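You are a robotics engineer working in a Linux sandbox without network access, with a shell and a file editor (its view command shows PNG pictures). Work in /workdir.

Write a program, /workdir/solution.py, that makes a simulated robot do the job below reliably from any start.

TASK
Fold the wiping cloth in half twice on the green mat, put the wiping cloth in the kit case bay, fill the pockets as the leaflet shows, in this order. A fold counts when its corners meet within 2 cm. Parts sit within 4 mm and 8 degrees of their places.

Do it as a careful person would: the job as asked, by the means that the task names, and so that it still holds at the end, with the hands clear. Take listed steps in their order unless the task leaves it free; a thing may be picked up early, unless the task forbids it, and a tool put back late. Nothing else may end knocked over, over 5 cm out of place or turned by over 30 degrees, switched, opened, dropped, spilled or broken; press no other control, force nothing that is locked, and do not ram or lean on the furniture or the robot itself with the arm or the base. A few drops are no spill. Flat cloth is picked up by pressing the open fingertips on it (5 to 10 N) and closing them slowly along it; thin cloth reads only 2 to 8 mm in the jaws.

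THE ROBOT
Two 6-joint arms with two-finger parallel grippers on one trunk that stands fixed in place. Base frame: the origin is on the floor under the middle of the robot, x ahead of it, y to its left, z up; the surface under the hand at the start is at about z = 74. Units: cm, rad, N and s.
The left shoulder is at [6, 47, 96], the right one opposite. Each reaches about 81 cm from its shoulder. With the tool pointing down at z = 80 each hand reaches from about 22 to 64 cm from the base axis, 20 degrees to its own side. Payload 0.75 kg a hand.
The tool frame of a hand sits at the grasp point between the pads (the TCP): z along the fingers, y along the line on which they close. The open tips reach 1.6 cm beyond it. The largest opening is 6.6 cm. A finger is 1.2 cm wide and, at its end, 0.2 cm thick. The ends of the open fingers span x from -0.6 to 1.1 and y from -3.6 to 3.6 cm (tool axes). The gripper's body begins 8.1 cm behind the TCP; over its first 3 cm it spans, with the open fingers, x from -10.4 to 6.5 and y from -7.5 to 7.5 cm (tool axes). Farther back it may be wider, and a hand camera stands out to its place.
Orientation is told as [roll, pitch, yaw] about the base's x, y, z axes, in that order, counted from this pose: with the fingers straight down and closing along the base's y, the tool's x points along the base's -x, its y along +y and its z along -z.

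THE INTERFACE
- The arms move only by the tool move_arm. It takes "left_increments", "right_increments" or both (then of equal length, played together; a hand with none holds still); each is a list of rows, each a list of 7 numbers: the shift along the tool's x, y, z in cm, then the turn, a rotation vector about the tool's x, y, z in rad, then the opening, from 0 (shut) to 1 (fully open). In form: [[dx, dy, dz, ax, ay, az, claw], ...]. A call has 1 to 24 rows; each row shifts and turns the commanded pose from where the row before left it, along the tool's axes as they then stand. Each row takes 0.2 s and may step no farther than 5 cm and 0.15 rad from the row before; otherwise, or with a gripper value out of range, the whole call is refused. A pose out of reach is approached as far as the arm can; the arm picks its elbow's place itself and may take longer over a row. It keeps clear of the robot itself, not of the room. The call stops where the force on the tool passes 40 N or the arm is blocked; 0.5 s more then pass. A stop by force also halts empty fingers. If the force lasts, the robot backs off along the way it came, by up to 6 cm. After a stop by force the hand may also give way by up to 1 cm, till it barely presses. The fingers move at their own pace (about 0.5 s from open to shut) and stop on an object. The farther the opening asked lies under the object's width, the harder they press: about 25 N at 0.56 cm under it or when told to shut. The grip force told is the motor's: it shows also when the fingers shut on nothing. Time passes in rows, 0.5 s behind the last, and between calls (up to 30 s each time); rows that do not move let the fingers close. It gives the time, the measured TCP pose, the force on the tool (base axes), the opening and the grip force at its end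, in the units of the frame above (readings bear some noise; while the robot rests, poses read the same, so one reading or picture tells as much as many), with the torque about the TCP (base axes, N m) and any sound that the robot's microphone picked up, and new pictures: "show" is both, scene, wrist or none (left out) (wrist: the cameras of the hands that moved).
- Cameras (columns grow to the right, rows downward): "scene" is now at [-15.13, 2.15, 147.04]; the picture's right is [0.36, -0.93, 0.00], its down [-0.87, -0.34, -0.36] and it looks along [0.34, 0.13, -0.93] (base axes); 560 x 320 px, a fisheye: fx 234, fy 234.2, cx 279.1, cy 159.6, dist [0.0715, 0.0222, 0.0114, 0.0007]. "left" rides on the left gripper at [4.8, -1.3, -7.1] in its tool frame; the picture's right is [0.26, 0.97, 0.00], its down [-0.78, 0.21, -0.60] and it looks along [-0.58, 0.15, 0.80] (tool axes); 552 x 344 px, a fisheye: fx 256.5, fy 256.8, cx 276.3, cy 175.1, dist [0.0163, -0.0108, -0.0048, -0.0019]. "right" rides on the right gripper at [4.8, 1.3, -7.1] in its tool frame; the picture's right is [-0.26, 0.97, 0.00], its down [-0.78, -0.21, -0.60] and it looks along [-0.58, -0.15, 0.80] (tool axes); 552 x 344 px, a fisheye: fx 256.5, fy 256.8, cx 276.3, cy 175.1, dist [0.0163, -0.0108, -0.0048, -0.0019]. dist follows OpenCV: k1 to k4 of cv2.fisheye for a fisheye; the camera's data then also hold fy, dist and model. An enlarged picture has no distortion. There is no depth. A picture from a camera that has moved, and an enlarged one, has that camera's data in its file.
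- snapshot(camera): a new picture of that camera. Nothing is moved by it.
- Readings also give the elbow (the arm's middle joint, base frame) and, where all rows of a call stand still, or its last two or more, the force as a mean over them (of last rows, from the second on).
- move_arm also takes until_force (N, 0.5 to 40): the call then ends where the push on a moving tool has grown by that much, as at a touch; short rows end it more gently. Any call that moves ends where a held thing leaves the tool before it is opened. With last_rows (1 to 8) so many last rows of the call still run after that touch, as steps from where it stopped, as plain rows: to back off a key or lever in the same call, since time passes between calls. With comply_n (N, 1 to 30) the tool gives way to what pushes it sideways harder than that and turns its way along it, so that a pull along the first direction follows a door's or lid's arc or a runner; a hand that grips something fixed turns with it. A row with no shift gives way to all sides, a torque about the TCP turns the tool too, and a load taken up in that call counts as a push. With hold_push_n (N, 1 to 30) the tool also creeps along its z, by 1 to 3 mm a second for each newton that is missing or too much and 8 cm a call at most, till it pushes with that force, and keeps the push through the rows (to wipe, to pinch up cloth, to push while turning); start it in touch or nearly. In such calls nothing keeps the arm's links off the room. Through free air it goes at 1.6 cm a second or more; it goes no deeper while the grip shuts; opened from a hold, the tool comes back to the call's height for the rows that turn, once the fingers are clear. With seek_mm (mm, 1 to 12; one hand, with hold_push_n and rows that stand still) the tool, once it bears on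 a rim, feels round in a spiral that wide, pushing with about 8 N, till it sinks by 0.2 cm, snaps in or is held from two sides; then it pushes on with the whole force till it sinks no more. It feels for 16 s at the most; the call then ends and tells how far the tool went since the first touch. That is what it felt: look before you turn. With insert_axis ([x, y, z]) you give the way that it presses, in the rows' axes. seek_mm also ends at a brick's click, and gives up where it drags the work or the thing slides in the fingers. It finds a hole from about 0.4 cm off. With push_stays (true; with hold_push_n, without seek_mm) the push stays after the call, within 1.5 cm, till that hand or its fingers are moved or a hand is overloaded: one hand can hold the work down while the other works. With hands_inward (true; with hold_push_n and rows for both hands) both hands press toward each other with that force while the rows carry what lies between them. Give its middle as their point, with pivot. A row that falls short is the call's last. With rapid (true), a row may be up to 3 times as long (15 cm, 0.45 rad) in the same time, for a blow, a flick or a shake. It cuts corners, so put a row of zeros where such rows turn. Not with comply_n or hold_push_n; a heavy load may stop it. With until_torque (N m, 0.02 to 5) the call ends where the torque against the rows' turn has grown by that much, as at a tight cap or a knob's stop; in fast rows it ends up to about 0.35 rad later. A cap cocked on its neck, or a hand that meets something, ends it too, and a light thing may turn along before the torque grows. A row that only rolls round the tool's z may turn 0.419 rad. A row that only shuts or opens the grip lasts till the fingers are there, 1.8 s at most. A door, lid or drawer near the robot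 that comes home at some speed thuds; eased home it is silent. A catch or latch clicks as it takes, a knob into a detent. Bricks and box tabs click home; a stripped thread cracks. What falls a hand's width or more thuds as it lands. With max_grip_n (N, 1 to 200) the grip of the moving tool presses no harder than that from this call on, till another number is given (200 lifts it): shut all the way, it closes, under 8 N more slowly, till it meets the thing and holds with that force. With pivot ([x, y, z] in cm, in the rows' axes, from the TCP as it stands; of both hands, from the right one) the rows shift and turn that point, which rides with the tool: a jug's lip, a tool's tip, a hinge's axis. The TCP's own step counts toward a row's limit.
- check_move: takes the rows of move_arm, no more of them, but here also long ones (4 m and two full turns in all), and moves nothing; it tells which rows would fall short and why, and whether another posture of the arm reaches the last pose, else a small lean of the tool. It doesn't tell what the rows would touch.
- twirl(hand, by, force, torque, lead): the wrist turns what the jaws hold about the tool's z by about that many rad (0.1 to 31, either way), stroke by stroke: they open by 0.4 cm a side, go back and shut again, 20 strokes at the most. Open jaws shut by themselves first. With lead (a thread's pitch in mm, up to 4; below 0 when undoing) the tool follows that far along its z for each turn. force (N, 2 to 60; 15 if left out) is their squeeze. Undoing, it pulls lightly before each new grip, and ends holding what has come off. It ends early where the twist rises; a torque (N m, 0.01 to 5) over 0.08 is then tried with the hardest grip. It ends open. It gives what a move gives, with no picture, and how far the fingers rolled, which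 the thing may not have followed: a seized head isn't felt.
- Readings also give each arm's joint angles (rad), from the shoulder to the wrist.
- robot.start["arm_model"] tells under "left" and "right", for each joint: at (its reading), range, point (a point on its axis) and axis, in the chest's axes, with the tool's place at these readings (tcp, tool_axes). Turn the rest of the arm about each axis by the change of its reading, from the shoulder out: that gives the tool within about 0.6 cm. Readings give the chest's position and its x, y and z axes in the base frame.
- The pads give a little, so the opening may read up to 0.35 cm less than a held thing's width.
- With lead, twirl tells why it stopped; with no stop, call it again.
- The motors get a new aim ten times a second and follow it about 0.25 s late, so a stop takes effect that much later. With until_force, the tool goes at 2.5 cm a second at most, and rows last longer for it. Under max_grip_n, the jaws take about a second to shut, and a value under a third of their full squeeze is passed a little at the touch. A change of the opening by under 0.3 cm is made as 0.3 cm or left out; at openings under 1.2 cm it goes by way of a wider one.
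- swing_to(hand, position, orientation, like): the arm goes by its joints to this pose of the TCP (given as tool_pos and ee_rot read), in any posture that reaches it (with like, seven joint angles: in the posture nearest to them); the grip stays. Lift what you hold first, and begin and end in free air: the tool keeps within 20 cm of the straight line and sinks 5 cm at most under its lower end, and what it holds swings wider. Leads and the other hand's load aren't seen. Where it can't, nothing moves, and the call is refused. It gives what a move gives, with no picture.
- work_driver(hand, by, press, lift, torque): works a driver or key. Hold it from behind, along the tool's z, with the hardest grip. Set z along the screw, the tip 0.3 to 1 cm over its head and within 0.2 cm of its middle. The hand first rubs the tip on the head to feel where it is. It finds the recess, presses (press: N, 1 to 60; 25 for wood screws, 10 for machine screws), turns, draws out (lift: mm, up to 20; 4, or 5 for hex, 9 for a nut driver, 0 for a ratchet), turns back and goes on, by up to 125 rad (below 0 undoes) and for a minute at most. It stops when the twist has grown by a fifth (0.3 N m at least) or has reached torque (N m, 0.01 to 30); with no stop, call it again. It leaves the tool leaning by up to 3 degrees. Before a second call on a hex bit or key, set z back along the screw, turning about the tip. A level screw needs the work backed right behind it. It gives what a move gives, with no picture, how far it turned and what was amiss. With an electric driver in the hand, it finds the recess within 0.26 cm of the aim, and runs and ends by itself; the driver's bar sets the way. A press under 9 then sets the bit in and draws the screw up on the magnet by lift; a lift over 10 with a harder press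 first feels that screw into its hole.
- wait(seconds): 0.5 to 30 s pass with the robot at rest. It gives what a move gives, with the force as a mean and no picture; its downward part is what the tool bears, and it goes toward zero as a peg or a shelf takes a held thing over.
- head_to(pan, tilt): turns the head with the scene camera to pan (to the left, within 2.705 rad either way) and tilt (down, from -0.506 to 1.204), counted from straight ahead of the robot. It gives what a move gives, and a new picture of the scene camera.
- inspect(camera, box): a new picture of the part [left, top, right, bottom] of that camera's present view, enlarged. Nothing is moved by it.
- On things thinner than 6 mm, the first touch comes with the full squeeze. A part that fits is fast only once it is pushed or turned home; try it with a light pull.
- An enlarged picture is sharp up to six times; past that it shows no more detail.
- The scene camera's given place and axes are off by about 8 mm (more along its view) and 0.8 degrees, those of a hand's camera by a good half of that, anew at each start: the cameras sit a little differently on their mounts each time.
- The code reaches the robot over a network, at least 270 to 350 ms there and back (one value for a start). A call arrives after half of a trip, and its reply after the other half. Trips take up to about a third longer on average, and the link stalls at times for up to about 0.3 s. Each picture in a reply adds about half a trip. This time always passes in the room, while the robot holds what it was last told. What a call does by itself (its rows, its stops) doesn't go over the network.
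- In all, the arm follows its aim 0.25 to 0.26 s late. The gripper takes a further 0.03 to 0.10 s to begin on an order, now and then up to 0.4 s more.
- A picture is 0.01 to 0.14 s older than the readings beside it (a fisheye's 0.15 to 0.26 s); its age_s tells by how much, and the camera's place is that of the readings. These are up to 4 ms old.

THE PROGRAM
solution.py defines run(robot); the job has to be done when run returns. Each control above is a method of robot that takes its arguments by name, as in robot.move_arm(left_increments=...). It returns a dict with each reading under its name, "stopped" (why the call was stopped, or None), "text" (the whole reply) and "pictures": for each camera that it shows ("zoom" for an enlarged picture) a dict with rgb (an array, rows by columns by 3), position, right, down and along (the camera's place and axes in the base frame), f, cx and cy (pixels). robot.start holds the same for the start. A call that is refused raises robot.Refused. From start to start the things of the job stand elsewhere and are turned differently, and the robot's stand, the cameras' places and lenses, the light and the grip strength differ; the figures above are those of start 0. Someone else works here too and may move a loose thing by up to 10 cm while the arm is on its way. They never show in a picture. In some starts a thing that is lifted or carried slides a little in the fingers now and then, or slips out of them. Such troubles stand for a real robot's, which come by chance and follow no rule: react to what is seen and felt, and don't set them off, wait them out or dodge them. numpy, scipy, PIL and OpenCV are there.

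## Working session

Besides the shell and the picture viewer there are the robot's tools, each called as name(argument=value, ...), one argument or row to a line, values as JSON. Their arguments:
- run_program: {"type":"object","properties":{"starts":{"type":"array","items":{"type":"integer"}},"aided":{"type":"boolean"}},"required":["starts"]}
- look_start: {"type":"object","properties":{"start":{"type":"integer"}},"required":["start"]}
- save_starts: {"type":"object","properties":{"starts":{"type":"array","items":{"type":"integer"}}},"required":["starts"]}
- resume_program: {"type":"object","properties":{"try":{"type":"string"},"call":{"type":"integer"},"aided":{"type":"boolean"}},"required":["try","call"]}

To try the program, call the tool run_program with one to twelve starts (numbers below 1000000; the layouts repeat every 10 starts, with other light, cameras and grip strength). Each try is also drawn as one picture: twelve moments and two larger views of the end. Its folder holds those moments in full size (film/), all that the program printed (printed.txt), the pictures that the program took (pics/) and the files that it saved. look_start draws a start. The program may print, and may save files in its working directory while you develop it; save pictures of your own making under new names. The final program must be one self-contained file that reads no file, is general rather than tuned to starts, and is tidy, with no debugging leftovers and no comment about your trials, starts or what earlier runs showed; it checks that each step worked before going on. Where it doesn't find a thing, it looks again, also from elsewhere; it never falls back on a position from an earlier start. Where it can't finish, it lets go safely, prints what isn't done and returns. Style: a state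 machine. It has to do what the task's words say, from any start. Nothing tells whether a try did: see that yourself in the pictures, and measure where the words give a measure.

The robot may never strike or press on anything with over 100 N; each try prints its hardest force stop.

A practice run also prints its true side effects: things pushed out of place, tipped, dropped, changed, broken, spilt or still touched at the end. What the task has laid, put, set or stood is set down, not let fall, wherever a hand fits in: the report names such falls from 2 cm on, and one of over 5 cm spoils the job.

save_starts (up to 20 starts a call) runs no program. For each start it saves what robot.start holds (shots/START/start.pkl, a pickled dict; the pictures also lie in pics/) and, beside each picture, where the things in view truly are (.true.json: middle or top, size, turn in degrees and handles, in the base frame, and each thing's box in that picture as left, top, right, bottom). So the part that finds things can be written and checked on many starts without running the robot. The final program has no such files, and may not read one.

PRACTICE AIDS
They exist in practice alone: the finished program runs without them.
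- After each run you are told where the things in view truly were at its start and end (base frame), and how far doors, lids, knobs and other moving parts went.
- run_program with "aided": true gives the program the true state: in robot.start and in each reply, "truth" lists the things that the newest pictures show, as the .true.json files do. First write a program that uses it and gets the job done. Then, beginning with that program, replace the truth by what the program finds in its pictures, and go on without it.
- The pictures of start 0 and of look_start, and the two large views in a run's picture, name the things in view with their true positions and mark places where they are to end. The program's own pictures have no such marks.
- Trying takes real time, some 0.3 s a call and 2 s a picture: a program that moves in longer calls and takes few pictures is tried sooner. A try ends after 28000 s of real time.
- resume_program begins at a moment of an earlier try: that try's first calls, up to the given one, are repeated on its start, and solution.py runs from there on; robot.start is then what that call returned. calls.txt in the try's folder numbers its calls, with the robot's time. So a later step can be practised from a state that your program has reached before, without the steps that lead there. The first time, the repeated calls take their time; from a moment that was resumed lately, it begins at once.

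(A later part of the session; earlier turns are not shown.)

```bash
cd /workdir; cat src/30_mat.py dev/common.py dev/spy.py dev/build.sh
```

```text
# ---------------------------------------------------------------- colours and edges

def shares(view):
    """Red, green and blue as shares of each pixel's brightness."""
    return np.moveaxis(view.rgb / (view.rgb.sum(-1, keepdims=True) + 30), -1, 0)


def greenness(view):
    red, green, _ = shares(view)
    return 3 * (green - red)


def yellow_mask(view):
    red, green, blue = shares(view)
    return (green - blue > 0.17) & (red - green > -0.02) & (red - green < 0.16)


def blue_mask(view):
    red, green, blue = shares(view)
    return (blue - green > 0.08) & (blue - red > 0.15)


def largest(mask):
    labels, count = ndimage.label(mask)
    return labels == 1 + np.argmax(np.bincount(labels.ravel())[1:]) if count else mask


def pixels_of(mask):
    return np.argwhere(mask)[:, ::-1].astype(float)


def polygon_edges(corners, count):
    """Points along the sides of a level, anticlockwise polygon, with the sides' directions."""
    corners = np.asarray(corners, float)
    sides = np.roll(corners, -1, 0) - corners
    steps = (np.arange(count) + 0.5) / count
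    points = corners[:, None] + sides[:, None] * steps[None, :, None]
    return points.reshape(-1, 3), np.repeat(unit(sides), count, 0)


def rectangle(centre, yaw, length, width):
    signs = np.array([[-1, -1, 0], [1, -1, 0], [1, 1, 0], [-1, 1, 0]]) / 2
    return centre + (signs * [length, width, 0]) @ rz(yaw).T


def level_grid(centre, yaw, length, width, step):
    """A level grid of points round the centre."""
    along, across = np.meshgrid(np.arange(-length / 2, length / 2, step), np.arange(-width / 2, width / 2, step),
                                indexing="ij")
    return centre + along[..., None] * toward(yaw) + across[..., None] * toward(yaw + np.pi / 2)


def trace_edges(view, image, hidden, points, tangents, reach, least):
    """Looks across a model outline for the steepest inward rise of the image.

    Returns the edge pixels, their inward normals and which of them were found."""
    pixels = view.project(points)
    normals = unit(view.project(points + 0.05 * tangents) - pixels)[:, ::-1] * [1, -1]
    inward = view.project(points + 0.05 * np.cross(UP, tangents)) - pixels
    normals *= np.sign((inward * normals).sum(1))[:, None]
    offsets = np.arange(-reach - 2, reach + 2.1, 0.5)
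    grid = pixels[:, None] + normals[:, None] * offsets[None, :, None]
    slope = 2 * ndimage.gaussian_filter1d(sample(image, grid), 2, axis=1, order=1)
    slope[ndimage.maximum_filter1d(sample(hidden.astype(np.float32), grid, 1.0), 11, axis=1) > 0] = 0
    best = np.clip(slope.argmax(1), 1, len(offsets) - 2)
    before, peak, after = (slope[np.arange(len(points)), best + k] for k in (-1, 0, 1))
    ahead = unit(points - view.pose.p) @ view.pose.R[:, 2] > 0.3
    found = ahead & (peak > least) & (before > 0) & (after > 0) & (peak >= np.maximum(before, after))
    offset = offsets[best] + 0.25 * (before - after) / np.minimum(before - 2 * peak + after, -1e-9)
    return pixels + normals * offset[:, None], normals, found


# ---------------------------------------------------------------- the mat, and calibration on it

def mat_outline(mat):
    return polygon_edges(rectangle(at(mat, TABLE), mat[2], MAT_SIDE, MAT_SIDE), 50)


def mat_layers(view):
    """The image in which the mat's edge rises, and the mask of what may cover that edge."""
    return greenness(view), (view.rgb.max(-1) < 55) | yellow_mask(view) | blue_mask(view)


def find_mat(view):
    """The mat's middle and turn, roughly, or None."""
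    green = ((greenness(view) > 0.3) & ~blue_mask(view)).astype(np.float32)
    covered = np.maximum(green, yellow_mask(view))
    best, mat = 0.8, None
    for yaw in np.radians(np.arange(-44, 45, 2)):
        points = level_grid(np.array([46.0, 0.0, TABLE]), yaw, 90, 100, 0.5)
        score = cv2.blur(sample(covered, view.project(points)), (int(2 * MAT_SIDE),) * 2)
        if score.max() > best:
            best, mat = score.max(), np.r_[points.reshape(-1, 3)[score.argmax(), :2], yaw]
    return mat


def fit_to_mat(views, place, spread, reaches):
    """Fits unknowns so that the mat's outline falls on its edges in all the views.

    place(unknowns) gives the mat and the views' poses. Returns the unknowns and the share of edges that agree."""
    layers = [mat_layers(view) for view in views]
    unknowns = np.zeros(len(spread))
    for reach in reaches:
        mat, poses = place(unknowns)
        traces = [trace_edges(view.placed(pose), *layer, *mat_outline(mat), reach, 0.05)
                  for view, pose, layer in zip(views, poses, layers)]

        def misses(scaled):
            mat, poses = place(scaled * spread)
            points = mat_outline(mat)[0]
            return np.concatenate([((view.placed(pose).project(points[found]) - edges[found]) * normals[found]).sum(1)
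                                   for view, pose, (edges, normals, found) in zip(views, poses, traces)])

        scale = max(0.7, reach / 6)
        soften = lambda miss: np.sign(miss) * scale * np.sqrt(np.log1p((miss / scale) ** 2))
        unknowns = spread * least_squares(lambda scaled: np.r_[soften(misses(scaled)), 2 * scaled],
                                          unknowns / spread, max_nfev=12).x
    miss = misses(unknowns / spread)
    return unknowns, (abs(miss) < 1.5).sum() / (len(views) * len(mat_outline(mat)[0]))


def calibrate_arms(rig, mat, views):
    """Finds the arms' errors and the mat's true place from (arm, view) pairs of the mat."""
    def place(unknowns):
        for k, arm in enumerate(rig.arms):
            arm.error, arm.rise = unknowns[4 + 12 * k:16 + 12 * k], unknowns[3]
        return mat + unknowns[:3], [arm.camera_at(arm.tool_in(view)) for arm, view in views]

    spread = np.r_[2.0, 2.0, 0.03, 0.25, Arm.SPREAD, Arm.SPREAD]
    unknowns, agreement = fit_to_mat([view for _, view in views], place, spread, (30, 16, 8, 4, 3))
    return place(unknowns)[0], agreement


def calibrate_scene(rig, mat, view):
    """Finds the scene camera's error from one view of the mat."""
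    def place(unknowns):
        rig.scene_error = unknowns
        return mat, [rig.corrected(view).pose]

    unknowns, agreement = fit_to_mat([view], place, np.array([1.5] * 3 + [0.03] * 3), (24, 10, 4, 3))
    place(unknowns)
    return agreement
def survey(rig):
    rig.move({a:[a.upright([30,45*a.side,106],0)] for a in rig.arms})
    rig.aim_head(0,0.8)
    sc=rig.zoom(rectangle(np.array([46,4,74.]),0,56,62)); mat=find_mat(sc); V=[]
    for dx,dy,z,yaw,lean in ((-14,16,100,0,None),(-16,16,89,0,None),(-6,16,92,.7,.55),(0,17,92,2.6,None),(0,26,97,2.0,None),(-14,17,89,1.5,None)):
        rig.move({a:[a.upright(at(mat,z)+[dx,dy*a.side,0],-yaw*a.side,lean)] for a in rig.arms},still=3)
        V+=[(a,rig.snapshot(a)) for a in rig.arms]
    mat,ag=calibrate_arms(rig,mat,V); ag2=calibrate_scene(rig,mat,sc)
    note('mat',mat*[1,1,57.3],ag,ag2,'rise',rig.left.rise,'dq',*[np.degrees(a.error[6:]) for a in rig.arms])
    pickle.dump((mat,rig.scene_error,[(a.error,a.rise) for a in rig.arms]),open('cal.pkl','wb'))
    return mat
def cloth(rig,tag,c=None,w=40):
    c=np.array(TRUTH['wiping cloth']['centre']) if c is None else c
    rig.zoom(rectangle(at(c,75),0,w,w))
    t=TRUTH['wiping cloth']; C=np.array(t['own_corners']); D=norm(C[:,None]-C[None])
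    note('##',len(rig.robot.log),tag,t['own_corners'],t['lies_open'],t['top_z'],np.sort(D[np.triu_indices(4,1)]).round(1)); return C
def flat(a,p,yaw,bias=0.):
    "tool pose with a level closing line; leans about that line only, as far as the reach needs"
    p=np.asarray(p,float); side=np.sign(toward(yaw)@(p-a.shoulder))
    for lean in np.arange(0,.8,.02):
        R=rz(yaw)@ry(-lean*side)@TOOL_DOWN
        if norm(p-R[:,2]*a.HAND-a.shoulder)<58.8: break
    return Pose(p,turn(np.cross(UP,toward(a.bearing(p)))*bias)@R)
def press(rig,goals,op,force):
    rig.move({a:[Pose(at(g.p,g.p[2]+2.2),g.R)] for a,g in goals.items()},opening=op,still=2)
    rig.move({a:[Pose(at(g.p,g.p[2]+1.2),g.R)] for a,g in goals.items()},step=.5,still=1)
    rig.move({a:[Pose(at(g.p,g.p[2]+0.4),g.R)] for a,g in goals.items()},step=.4,still=1)
    rig.grip(goals,[op]*10,hold_push_n=force)
    state(rig,'press',goals); note('   off',[(a.pose.p-g.p).round(2) for a,g in goals.items()])
def pinch(rig,goals,op=6.6,force=7,step=.45):
    press(rig,goals,op,force)
    n=int((op-1.3)/step)
    if not rig.grip(goals,list(np.linspace(op,1.3,n+1)[1:])+[0,0,0],hold_push_n=force): rig.grip(goals,[0]*4,hold_push_n=force)
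    state(rig,'shut',goals)
def rise(rig,arms,dz,**k): rig.move({a:[Pose(a.pose.p+UP*dz,a.pose.R)] for a in arms},**k)


import os, pickle, time, traceback
np.set_printoptions(precision=2, suppress=True, linewidth=220)
_out = []
def note(*a):
    if not _out: _out.append(open('log.txt', 'w', buffering=1))
    print(*a, file=_out[0])
TRUTH = {}
NO = int(os.getcwd().split('start')[-1].split('_')[0]) if 'start' in os.getcwd() else 0
class Spy:
    def __init__(s, robot):
        s._r = robot; s.start = robot.start; s.Refused = robot.Refused; s.log = []; s._upd(robot.start); s.t0 = time.time()
        pickle.dump(robot.start, open('start.pkl', 'wb'))
    def _upd(s, r):
        for t in r.get('truth') or []: TRUTH[t['name']] = t
    def __getattr__(s, name):
        def f(**kw):
            t = time.time(); r = getattr(s._r, name)(**kw); s._upd(r)
            s.log.append(dict(n=len(s.log) + 1, name=name, kw=kw, wall=time.time() - t, r={k: v for k, v in r.items() if k != 'pictures'},
                              pics={c: {a: b for a, b in p.items() if a != 'rgb'} for c, p in (r.get('pictures') or {}).items()}))
            if r.get('stopped') or 'out of reach' in r['text']:
                note('   !!', len(s.log), name, r.get('stopped'), [l for l in r['text'].split('\n') if 'out of reach' in l])
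            return r
        return f
    def save(s): pickle.dump(s.log, open('log.pkl', 'wb'))
def state(rig, tag, arms=None):
    for a in arms or rig.arms:
        P = a.pose
        note(len(rig.robot.log), tag, a.name[0], P.p, 'tilt', np.degrees(P.R[:2, 2]).round(1), 'F', a.force, 'Tx %.2f' % (P.R.T @ a.torque)[0], 'gap', a.gap, a.squeeze)
def run(robot):
    spy = Spy(robot)
    try: main(spy)
    except Exception: note(traceback.format_exc()); print(traceback.format_exc()[-600:])
    finally: spy.save(); note('wall', time.time() - spy.t0)
#!/bin/bash
cd /workdir; cat src/[1-8]*.py dev/spy.py "$@" > solution.py; python3 -m py_compile solution.py && echo built
```

```bash
cd /workdir; for f in prim prim2 prim3 prim5 prim6; do echo "#### $f"; cat dev/$f.py; done
```

```text
#### prim
LIM=np.array([[-3.05,3.05],[-1.8,1.22],[.04,3.1],[-3.05,3.05],[-1.83,2.19],[-3.05,3.05]])
def margin(a,g):
    q=a.inverse(g); return min((q-LIM[:,0]).min(),(LIM[:,1]-q).min(),(q[4]-.2),(60.3-norm(g.p-g.R[:,2]*a.HAND-a.shoulder))/10)
def reachy(a,p,R,axis=None):
    "adds the least lean that brings p in reach, mostly about the tool's closing line"
    p=np.asarray(p,float); b=toward(a.bearing(p)); y=unit(R[:,1]*[1,1,0]); d=unit(b-.7*y*(b@y))
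    for lean in np.arange(0,1.1,.02):
        Q=turn(np.cross(d,UP)*lean)@R
        if norm(p-Q[:,2]*a.HAND-a.shoulder)<58.8: break
    return Pose(p,Q)
def tipped(tip,R): return Pose(tip-R[:,2]*TIP,R)
def tip_pose(a,tip,R): return tipped(tip,reachy(a,tip-R[:,2]*TIP,R).R)
def tip_of(a): return a.pose.p+a.pose.R[:,2]*TIP
def tilt(n,t): return turn(np.cross(n,UP)*t)
def edge_pinch(rig,a,e,n,yaw,op,force,thick,margin=.8,pinned=1):
    mid=at(e+n*(op/2-margin),TABLE+thick/2); R=flat(a,mid+UP*TIP+n*op/2*0,yaw).R
    R2=flat(a,mid+UP*TIP+n*op/2,yaw).R
    if R2[2,2]>R[2,2]: R=R2
    G={a:tipped(mid,tilt(n,thick/op+.01)@R)}; g=G[a]
    rig.move({a:[Pose(at(g.p,83),g.R)]},opening=op)
    press(rig,G,op,force)
    k=int((op-1.3)/.45); gaps=list(np.linspace(op,1.3,k+1))+[0,0,0]
    rows={a:[(n*(g0-g1)/2*pinned,np.zeros(3),g1) for g0,g1 in zip(gaps,gaps[1:])]}
    if not rig.play(rows,hold_push_n=force): rig.grip([a],[0]*4,hold_push_n=force)
    state(rig,'shut',G); D=(tip_of(a)-e)@n; note('   depth %.2f'%D); return D
def scan(rig,c,n,lo,hi,z=74.3,w=30):
    im=rig.zoom(rectangle(at(c,75),0,w,w)); s=np.arange(lo,hi,.05); y=sample(yellow_mask(im).astype(float),im.project(at(c,z)+s[:,None]*n))>.5
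    return s[y][[0,-1]]
def fold1(rig,mat,alpha,op=4.3,force=6):
    L,R=rig.arms
    C=cloth(rig,'start'); C[:,2]=75.8
    near={a:C[np.argmax(a.side*C[:,1]-C[:,0])] for a in rig.arms}; far={a:C[np.argmax(a.side*C[:,1]+C[:,0])] for a in rig.arms}
    M={a:(near[a]+far[a])/2 for a in rig.arms}; u=unit(M[L]-M[R]); d=np.cross(u,UP); yaw={a:heading(d)-1.571*a.side for a in rig.arms}
    P={a:flat(a,M[a]-u*a.side*2.0-d*.15,yaw[a],.008) for a in M}
    rig.move({a:[Pose(at(g.p,84),g.R)] for a,g in P.items()},opening=op)
    pinch(rig,P,op,force,.6)
    m=np.mean([g.p for g in P.values()],0); off={a:(P[a].p-m)*[1,1,0]*.99 for a in P}; yaw_to=-alpha-heading(d)
    def pose(p,h,t=1): return {a:reachy(a,at(p+rz(yaw_to*t)@off[a],75.8+h),rz(yaw_to*t+yaw[a])@TOOL_DOWN) for a in P}
    def path(*ps): return {a:[p[a] for p in ps] for a in P}
    H=16.2-op/2; d=toward(-alpha); end=at([max(40.5,mat[0]-4.3),min(mat[1]+2,6)],0)+d*8
    rig.move(path(pose(m,5,0)),step=1.5,still=1); state(rig,'LIFT',P)
    if min(a.gap for a in P)<.1: return False
    cloth(rig,'lifted1')
    s=end-d*(H+5)
    rig.move(path(pose(m,H+4,0)),step=2)
    rig.move(path(*[pose(m+(s-m)*t,H+4,t) for t in np.linspace(0,1,5)]),step=2,still=3); state(rig,'hang',P)
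    cloth(rig,'hang1',end-d*(H/2),50)
    rig.move(path(pose(end-d*(H+3.5),H+.8),pose(end-d*(H-2),H-2.5),pose(end-d*(H/2),H/2),pose(end-d*2,2.5),pose(end,1.0)),step=1.2,still=1); state(rig,'laid',P)
    rig.grip(P,[1.5,1.5])
    rig.move(path(pose(end+d*2.5,1.2),pose(end+d*3,9)),step=1.5)
    rig.move({a:[a.upright([36,33*a.side,98],-.8)] for a in rig.arms})
    return True
#### prim2
def park(rig,arms=None):
    rig.move({a:[a.upright([34,33*a.side,98],-.8*a.side)] for a in arms or rig.arms})
def m1(rig,mat,op=4.3,force=6):
    L,R=rig.arms
    C=cloth(rig,'start'); C[:,2]=75.8
    M={L:(C[0]+C[3])/2,R:(C[1]+C[2])/2}; u=unit(M[L]-M[R]); d=np.cross(u,UP); yaw={a:heading(d)-1.571*a.side for a in rig.arms}
    P={a:flat(a,M[a]-u*a.side*2.0-d*.15,yaw[a],.008) for a in M}
    rig.move({a:[Pose(at(g.p,84),g.R)] for a,g in P.items()},opening=op)
    pinch(rig,P,op,force,.6)
    m=np.mean([g.p for g in P.values()],0); off={a:(P[a].p-m)*[1,1,0]*.99 for a in P}; yaw_to=-1.571-heading(d)
    def pose(p,h,t=1): return {a:reachy(a,at(p+rz(yaw_to*t)@off[a],75.8+h),rz(yaw_to*t+yaw[a])@TOOL_DOWN) for a in P}
    def path(*ps): return {a:[p[a] for p in ps] for a in P}
    H=16.2-op/2; d=toward(1.571); end=np.array([max(41.7,mat[0]-5.8),8.5,0])
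    rig.move(path(pose(m,5,0)),step=1.5,still=1); state(rig,'LIFT',P)
    if min(a.gap for a in P)<.1: return False
    s=end-d*(H+3.2)
    rig.move(path(pose(m,H+4,0)),step=2)
    rig.move(path(*[pose(m+(s-m)*t,H+4,t) for t in np.linspace(0,1,7)]),step=2,still=3); state(rig,'hang',P)
    rig.move(path(pose(end-d*(H+3),H+.8),pose(end-d*(H-2),H-2.5),pose(end-d*(H/2),H/2),pose(end-d*2,2.5),pose(end,1.0)),step=1.2,still=1); state(rig,'laid',P)
    rig.grip(P,[1.5,1.5])
    rig.move(path(pose(end+d*2.5,1.2),pose(end+d*3,9)),step=1.5)
    rig.move({L:[L.upright([45,33,98],-2.2),L.upright([34,33,98],-.8)],R:[R.upright([30,-15,98],.4),R.upright([34,-33,98],.8)]})
    return True
def drag(rig,a,p,by,force=4,z=74.3,yaw=None):
    yaw=a.bearing(p) if yaw is None else yaw
    lean=max(a.lean_for(at(p,z+TIP)),a.lean_for(at(p+by,z+TIP))); R=a.upright(at(p,z+TIP),yaw,lean+.05*(lean>0)).R
    g=tipped(at(p,z),R)
    rig.move({a:[Pose(g.p+UP*7,R)]},opening=0)
    rig.move({a:[Pose(g.p+UP*2,R)]},step=2,still=1)
    rig.move({a:[Pose(g.p+UP*.6,R)]},step=.5,still=1)
    rig.grip([a],[0]*6,hold_push_n=force); p0=tip_of(a); state(rig,'touch',[a])
    k=int(norm(by)/.4)+1
    rig.play({a:[(by/k,np.zeros(3),0)]*k+[(by*0,np.zeros(3),0)]*2},hold_push_n=force); state(rig,'dragged',[a])
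    note('   DRAG want',by[:2],'did',(tip_of(a)-p0)[:2])
    rig.move({a:[Pose(a.pose.p+UP*8,R)]},step=2)
def edge_pinch2(rig,E,n,op,force,thick,margin=.8):
    "E: arm -> (edge point, R)"
    G={a:tipped(at(e+n*(op/2-margin),TABLE+thick/2+.5*abs(R[2,0])),tilt(n,thick/op+.01)@R) for a,(e,R) in E.items()}
    rig.move({a:[reachy(a,at(g.p,86)-[3,0,0],g.R),Pose(at(g.p,80.5),g.R)] for a,g in G.items()},opening=op)
    press(rig,G,op,force)
    k=int((op-1.3)/.45); gaps=list(np.linspace(op,1.3,k+1))+[0,0,0]
    rows={a:[(n*(g0-g1)/2,np.zeros(3),g1) for g0,g1 in zip(gaps,gaps[1:])] for a in G}
    if not rig.play(rows,hold_push_n=force): rig.grip(G,[0]*4,hold_push_n=force)
    state(rig,'shut',G); D={a:(tip_of(a)-E[a][0])@n for a in G}; note('   depth',np.array(list(D.values()))); return D
def sideways(a,p,n,least):
    "closing line along n, leaning outward about it as far as the reach needs"
    out=np.cross(n,UP); out=out*np.sign(out[1])*a.side; yaw=heading(-out)
    for lean in np.arange(least,.9,.02):
        R=tilt(-out,lean)@rz(yaw)@TOOL_DOWN
        if norm(at(p,74.3)-R[:,2]*(a.HAND+TIP)-a.shoulder)<59: break
    return R
def reachy(a,p,R,axis=None):
    p=np.asarray(p,float); b=toward(a.bearing(p)); y=unit(R[:,1]*[1,1,0]); d=unit(b-.5*y*(b@y))
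    for lean in np.arange(0,1.3,.02):
        Q=turn(np.cross(d,UP)*lean)@R
        if easy(a,Pose(p,Q)): break
    return Pose(p,Q)
def easy(a,g): return norm(g.p-g.R[:,2]*a.HAND-a.shoulder)<59 and a.inverse(g)[1]<1.16
def sideways(a,p,n,least):
    "closing line along n, leaning outward about it as far as the reach needs"
    out=np.cross(n,UP); out=out*np.sign(out[1])*a.side; yaw=heading(-out)
    for lean in np.arange(least,.9,.02):
        R=tilt(-out,lean)@rz(yaw)@TOOL_DOWN
        if easy(a,tipped(at(p,74.3),R)) and easy(a,tipped(at(p,79),R)): break
    return R
def edge_pinch2(rig,E,op,force,thick,margin=.9):
    "E: arm -> (edge point, inward direction, R)"
    G={a:tipped(at(e+n*(op/2-margin),TABLE+thick/2+.5*abs(R[2,0])),tilt(n,thick/op+.01)@R) for a,(e,n,R) in E.items()}
    rig.move({a:[reachy(a,at(g.p,86)-[3,0,0],g.R),Pose(at(g.p,80.5),g.R)] for a,g in G.items()},opening=op)
    press(rig,G,op,force)
    k=int((op-1.3)/.45); gaps=list(np.linspace(op,1.3,k+1))+[0,0,0]
    rows={a:[(E[a][1]*(g0-g1)/2,np.zeros(3),g1) for g0,g1 in zip(gaps,gaps[1:])] for a in G}
    if not rig.play(rows,hold_push_n=force): rig.grip(G,[0]*4,hold_push_n=force)
    state(rig,'shut',G); note('   depth',np.array([(tip_of(a)-E[a][0])@E[a][1] for a in G]))
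#### prim3
def slide(rig,P,c,to,dyaw,z,force=4):
    "P: arm -> point on the cloth; turns it by dyaw about c and shifts c to `to`"
    c,to=at(c,z),at(to,z); k=int(max(abs(dyaw)*12,norm(to-c))/1.2)+2
    way={a:[c+(to-c)*t+rz(dyaw*t)@(at(P[a],z)-c) for t in np.linspace(0,1,k+1)] for a in P}; G={}
    for a in P:
        lean=[l for l in np.arange(0,1,.05) if all(easy(a,tipped(p,a.upright(p,0,l).R)) for p in way[a])][0]
        G[a]=[tipped(p,a.upright(p,-1.2*a.side,lean).R) for p in way[a]]
    up=lambda h:{a:[Pose(G[a][0].p+UP*h,G[a][0].R)] for a in P}
    rig.move(up(8),opening=0); rig.move(up(2),step=2,still=1); rig.move(up(.6),step=.5,still=1)
    rig.grip(P,[0]*6,hold_push_n=force)
    Q={a:[a.reading_of(g) for g in G[a]] for a in P}
    rig.play({a:[(h.p-g.p,turn_of(h.R@g.R.T),0) for g,h in zip(Q[a],Q[a][1:])]+[(np.zeros(3),np.zeros(3),0)] for a in P},hold_push_n=force)
    state(rig,'slid',P); rise(rig,P,9,step=2)
def fold(rig,far,near,n,thick,tag,lead,rel,op=4.8,inset=1.8,high=7,hrel=1.3,extra=0,stretch=.2,away=.5,fold_at=62.6):
    "far: arm -> corner; near(): arm -> corner"
    L,R=rig.arms; d=np.cross(n,UP); E={a:far[a]-d*a.side*inset for a in far}
    Rs={a:sideways(a,E[a]+n*1.5,n,.55 if thick>.2 else 0) for a in E}
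    edge_pinch2(rig,{a:(E[a],n,Rs[a]) for a in E},op,7,thick)
    T={a:at(tip_of(a),74+thick) for a in E}; off={a:((T[a]-far[a])@n,(T[a]-far[a])@d+a.side*stretch) for a in E}
    def path(*ps): return {a:[p[a] for p in ps] for a in E}
    rig.move({a:[tipped(T[a]+UP*3,Rs[a])] for a in E},step=1.5,still=1); state(rig,'LIFT')
    if min(a.gap for a in E)<.08: return None
    pull=fold_at-(far[L][0]+far[R][0])/2
    T={a:T[a]-n*pull+d*a.side*stretch for a in E}
    rig.move({a:[tip_pose(a,T[a]+UP*2.5,Rs[a])] for a in E},step=1.2,still=1)
    F=near('pulled'+tag)
    def pose(t,h,lean,back=0):
        out={}
        for a in E:
            G=at(F[a]-n*(off[a][0]-extra)+d*off[a][1],74+thick); Re=sideways(a,G,n,.55 if thick>.2 else 0); Q=tilt(n,-lean)@turn(turn_of(Re@Rs[a].T)*min(t,1))@Rs[a]
            out[a]=tip_pose(a,T[a]+(G-T[a])*t+UP*h+tilt(n,-away)@UP*back,Q)
        return out
    rig.move(path(pose(.15,high*.8,0),pose(.45,high,lead*.5),pose(.7,high*.9,lead*.7)),step=1.5,still=1)
    F0=F; F=near('up'+tag); note('   slid',[(F[a]-F0[a])[:2].round(1) for a in E])
    rig.move(path(pose(.88,high*.7,lead),pose(.98,hrel+2,lead)),step=1.5,still=1)
    rig.move(path(pose(1,hrel+.8,lead)),step=.7,still=1); rig.move(path(pose(1,hrel,lead)),step=.5,still=1); state(rig,'laid')
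    F1=near('laid'+tag); note('   slid',[(F1[a]-F[a])[:2].round(1) for a in E])
    rig.play({a:[(tilt(n,-lead)@-n*g/2,np.zeros(3),o) for g,o in zip(np.diff([0]+rel),rel)] for a in E})
    rig.move(path(pose(1,hrel,lead,3.5),pose(1,hrel+6,lead*.7,4.5)),step=1)
    rig.move({a:[a.upright([34,max(22,a.pose.p[1]*a.side+8)*a.side,97],-1.3*a.side),a.upright([34,33*a.side,98],-.8*a.side)] for a in E})
    return True

def flat(a,p,yaw,bias=0.):
    p=np.asarray(p,float); side=np.sign(toward(yaw)@(p-a.shoulder))
    for lean in np.arange(0,.8,.02):
        R=rz(yaw)@ry(-lean*side)@TOOL_DOWN
        if easy(a,Pose(p,R)) and easy(a,Pose(p+UP*4,R)): break
    return Pose(p,R)
def transfer(rig,c,out,yaws,op=5.5):
    R=rig.right; bay=TRUTH['kit case bay']; B=np.array(bay['top']); k=B-TRUTH['kit case']['centre']; ax=unit(np.cross(UP,k*[1,1,0]))
    lo,hi=scan(rig,c,out,-12,12,z=75); e=c+out*hi; full=hi-lo; yaw=wrap(heading(out)+1.571-.8,np.pi)+.8
    Q=flat(R,at(e+out*1.5,76),yaw).R
    edge_pinch2(rig,{R:(e,-out,Q)},op,8,.7); m=tip_of(R); D=(e-m)@out; H=full-D
    to=min([ax,-ax],key=lambda x:abs(wrap(yaw+wrap(heading(x)-heading(out))-.4))); dy=wrap(heading(to)-heading(out))
    def pose(p,h,t=1,lean=0): return tip_pose(R,at(p,74.8+h),rz(dy*t)@tilt(out,-lean)@(Q if t==0 else rz(yaw)@TOOL_DOWN))
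    end=B+to*(full/2+1-D); s=end-to*(H+2)
    rig.move({R:[pose(m,3,0,.15),pose(m-out*2,H*.7,0,.1),pose(m-out*4,H+8,0)]},step=1.5,still=2); state(rig,'LIFT',[R]); cloth(rig,'hang3',c,40)
    rig.move({R:[pose(m-out*4+(s-m+out*4)*t,H+8,t) for t in np.linspace(0,1,5)]},step=2.5,still=3)
    rig.move({R:[pose(s,H+1),pose(end-to*(H-2),H-2.5,1,.1),pose(end-to*H/2,H/2,1,.3),pose(end-to*2,2.7,1,.4),pose(end,1.3,1,.4)]},step=1.2,still=1); state(rig,'laid',[R]); cloth(rig,'laid3',B,36)
    rig.play({R:[(to*g/2,np.zeros(3),o) for g,o in ((1.4,1.4),(1,2.4),(0,2.4))]})
    rig.move({R:[pose(end+to*2,3,1,.4),pose(end+to*3,10,1,.4)]},step=1.2)
    rig.move({R:[R.upright([25,-55,102],0)]}); C=cloth(rig,'bay',B,36); note('MISS3',((C-C[1:3].mean(0))@rz(dy))[:,:2].round(1).tolist(),norm(C[:,None]-C[None]).max().round(1))
#### prim5
def spread(C): D=norm(C[:,None]-C[None]); return 'pairs %s diag %s'%(np.array([D[0,3],D[1,2],D[0,1],D[2,3]]).round(1),np.array([D[0,2],D[1,3]]).round(1))
def axes(C):
    a,b=unit((C[3]-C[1])*[1,1,0]),unit((C[2]-C[0])*[1,1,0]); return unit(a+b),unit(a-b)
def fold_mid(rig,P,op,force,d,dyaw,end,thick,tag,lead=.4,over=3,shrink=.99):
    "P: arm -> (point, yaw); d: travel of the lay; end: where the fold's middle is to lie"
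    G={a:flat(a,at(p,TABLE+thick+TIP),yaw,.008) for a,(p,yaw) in P.items()}
    rig.move({a:[Pose(at(g.p,84),g.R)] for a,g in G.items()},opening=op)
    pinch(rig,G,op,force,.5)
    T={a:at(g.p+g.R[:,2]*TIP,TABLE+thick) for a,g in G.items()}; m=np.mean(list(T.values()),0); deep=op/2-.3; H=16.2-deep
    def pose(p,h,t=1,lean=0): return {a:tip_pose(a,at(p+rz(dyaw*t)@(T[a]-m)*shrink,TABLE+thick+h),tilt(d,-lean)@rz(dyaw*t+P[a][1])@TOOL_DOWN) for a in P}
    def path(*ps): return {a:[p[a] for p in ps] for a in P}
    rig.move(path(pose(m,6,0)),step=1.5,still=1); state(rig,'LIFT',P)
    if min(a.gap for a in P)<.1: return None
    end=end-d*deep; s=end-d*(H+over)
    rig.move(path(pose(m,H+4,0)),step=2)
    rig.move(path(*[pose(m+(s-m)*t,H+4,t) for t in np.linspace(0,1,5)]),step=2,still=3)
    C=cloth(rig,'hang'+tag,s,50); note('HANG'+tag,spread(C))
    rig.move(path(pose(s,H+.8),pose(end-d*(H-2),H-2.5,1,lead*.2),pose(end-d*(H/2),H/2,1,lead*.7),pose(end-d*2,2.5,1,lead),pose(end,1.0,1,lead)),step=1.2,still=1); state(rig,'laid',P)
    return pose,path,end
def letgo(rig,arms,d,rel=(1.5,2.4)):
    rig.play({a:[(d*g/2,np.zeros(3),o) for g,o in zip(np.diff((0,)+rel),rel)]+[(d*0,np.zeros(3),rel[-1])] for a in arms})
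    rig.move({a:[Pose(a.pose.p+d*2+UP*1.5,a.pose.R),Pose(a.pose.p+d*3+UP*9,a.pose.R)] for a in arms},step=1.2)
def to_bay(rig,d,deep,mode,lead=.4):
    R=rig.right; bay=TRUTH['kit case bay']; B=np.array(bay['top']); k=(B-TRUTH['kit case']['centre'])*[1,1,0]; ax=unit(np.cross(UP,k))
    to=min([ax,-ax,unit(k),-unit(k)] if mode==0 else [ax,-ax],key=lambda x:abs(wrap(heading(x)+1.7))); half=12.2 if abs(to@ax)>.5 else 9.7
    m=tip_of(R); H=16.2-deep; yaw=heading(d)+1.571; dy=wrap(heading(to)-heading(d))
    def pose(p,h,t=1,lean=0): return tip_pose(R,at(p,74.8+h),rz(dy*t)@tilt(d,-lean)@rz(yaw)@TOOL_DOWN)
    end=B+to*(8.3+(half-8.3)*.3-deep)
    if mode==0:
        rim=B-to*half
        rig.move({R:[pose(m+d*1,4,0,lead),pose((m+rim-to*4)/2,7.5,.5,.6),pose(rim-to*2,8,1,.6),pose(rim+to*3,8,1,.6)]},step=1.2); cloth(rig,'half3',rim,40)
        rig.move({R:[pose(rim+to*8,6.5,1,.6),pose(end,4.5,1,lead)]},step=1.2,still=1); cloth(rig,'in3',B,36)
        rig.move({R:[pose(end+to*.5,1.2,1,lead)]},step=1,still=1)
    else:
        s=end-to*(H+2)
        rig.move({R:[pose(m-d*2,4,0,lead*.7),pose(m-d*H*.7,H*.9,0,.1),pose(m-d*H*.7,H+7,0)]},step=1.5,still=1)
        rig.move({R:[pose(m-d*H*.7+(s-m+d*H*.7)*t,H+7,t) for t in np.linspace(0,1,5)]},step=2.5,still=3); cloth(rig,'half3',B,44)
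        rig.move({R:[pose(s,H+1),pose(end-to*(H-2),H-2.5,1,.1),pose(end-to*H/2,H/2,1,.3),pose(end-to*2,2.7,1,lead),pose(end,1.2,1,lead)]},step=1.2,still=1); cloth(rig,'in3',B,36)
    letgo(rig,[R],to*(1 if half>10 else .4))
    rig.move({R:[R.upright([25,-55,102],0)]}); C=cloth(rig,'bay',B,36); note('MISS3',spread(C),TRUTH['wiping cloth']['lies_open'],TRUTH['wiping cloth']['top_z'])
#### prim6
def leaned(a,tip,yaw,least):
    "level closing line; leans outward about it"
    out=toward(yaw); out=out*np.sign(out[1])*a.side
    for lean in np.arange(least,.9,.02):
        R=tilt(-out,lean)@rz(yaw)@TOOL_DOWN
        if easy(a,tipped(tip,R)) and easy(a,tipped(tip+UP*5,R)): break
    return R
def gather(rig,G,op,force,step=.5):
    n=int((op-1.3)/step)
    if not rig.grip(G,list(np.linspace(op,1.3,n+1)[1:])+[0,0,0,0],hold_push_n=force): rig.grip(G,[0]*4,hold_push_n=force)
    state(rig,'shut',G)
def hang_lay(rig,T,Rs,d,dyaw,end,thick,deep,tag,lead=.4,over=3,shrink=.99):
    m=np.mean(list(T.values()),0); H=16.2-deep
    def pose(p,h,t=1,lean=0): return {a:tip_pose(a,at(p+rz(dyaw*t)@(T[a]-m)*shrink,TABLE+thick+h),tilt(d,-lean)@rz(dyaw*t)@Rs[a]) for a in T}
    def path(*ps): return {a:[p[a] for p in ps] for a in T}
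    rig.move(path(pose(m,7,0)),step=1.5,still=1); state(rig,'LIFT',T); cloth(rig,'lift'+tag,m,36)
    if min(a.gap for a in T)<.1: return None
    end=end-d*deep; s=end-d*(H+over)
    rig.move(path(pose(m,H+4,0)),step=2)
    rig.move(path(*[pose(m+(s-m)*t,H+4,t) for t in np.linspace(0,1,5)]),step=2,still=3)
    C=cloth(rig,'hang'+tag,at(s,82)+[6,0,0],50); note('HANG'+tag,spread(C))
    rig.move(path(pose(s,H+.8),pose(end-d*(H-2),H-2.5,1,lead*.2),pose(end-d*(H/2),H/2,1,lead*.7),pose(end-d*2,2.5,1,lead),pose(end,1.0,1,lead)),step=1.2,still=1); state(rig,'laid',T)
    return True
def away(rig): rig.move({a:[Pose(at(a.pose.p+[3,8*a.side,0],94),a.pose.R),a.upright([34,33*a.side,98],-.8*a.side)] for a in rig.arms})
def first_fold(rig,mat,Y,X=42):
    L,R=rig.arms
    rig.move({a:[a.upright([34,33*a.side,98],-1.2*a.side)] for a in rig.arms})
    C=cloth(rig,'start'); c=C.mean(0); x,y=axes(C)
    if c[0]>45: slide(rig,{a:c+y*a.side*12 for a in rig.arms},c,[mat[0]-4.5,Y],-heading(x),74.15); park(rig); C=cloth(rig,'placed',c,44); c=C.mean(0); x,y=axes(C)
    d=np.array([-1.,0,0]); T={a:at(c+y*a.side*14.1,74.15) for a in rig.arms}
    G={a:tipped(T[a],leaned(a,T[a],heading(x)-1.571*a.side,0)) for a in T}
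    rig.move({a:[Pose(at(g.p,84),g.R)] for a,g in G.items()},opening=4.3); press(rig,G,4.3,6); gather(rig,G,4.3,6)
    if not hang_lay(rig,T,{a:G[a].R for a in G},d,-heading(x),np.array([X-8,Y,0]),.15,1.85,'1'): return
    letgo(rig,rig.arms,d); away(rig)
    c=np.array([X,Y,74]); C=cloth(rig,'fold1',c,44); note('MISS1',(C[3]-C[0])[:2],(C[2]-C[1])[:2])
    y=unit((C[0]+C[3]-C[1]-C[2])*[1,1,0]); c=C.mean(0)-np.cross(y,UP)*8
    slide(rig,{a:c+y*a.side*11 for a in rig.arms},c,[max(mat[0]-5.5,40),Y],-heading(y)-.13,74.3,4); park(rig)
    C=cloth(rig,'turned',c,44); note('MISS1',(C[3]-C[0])[:2],(C[2]-C[1])[:2]); return C
```

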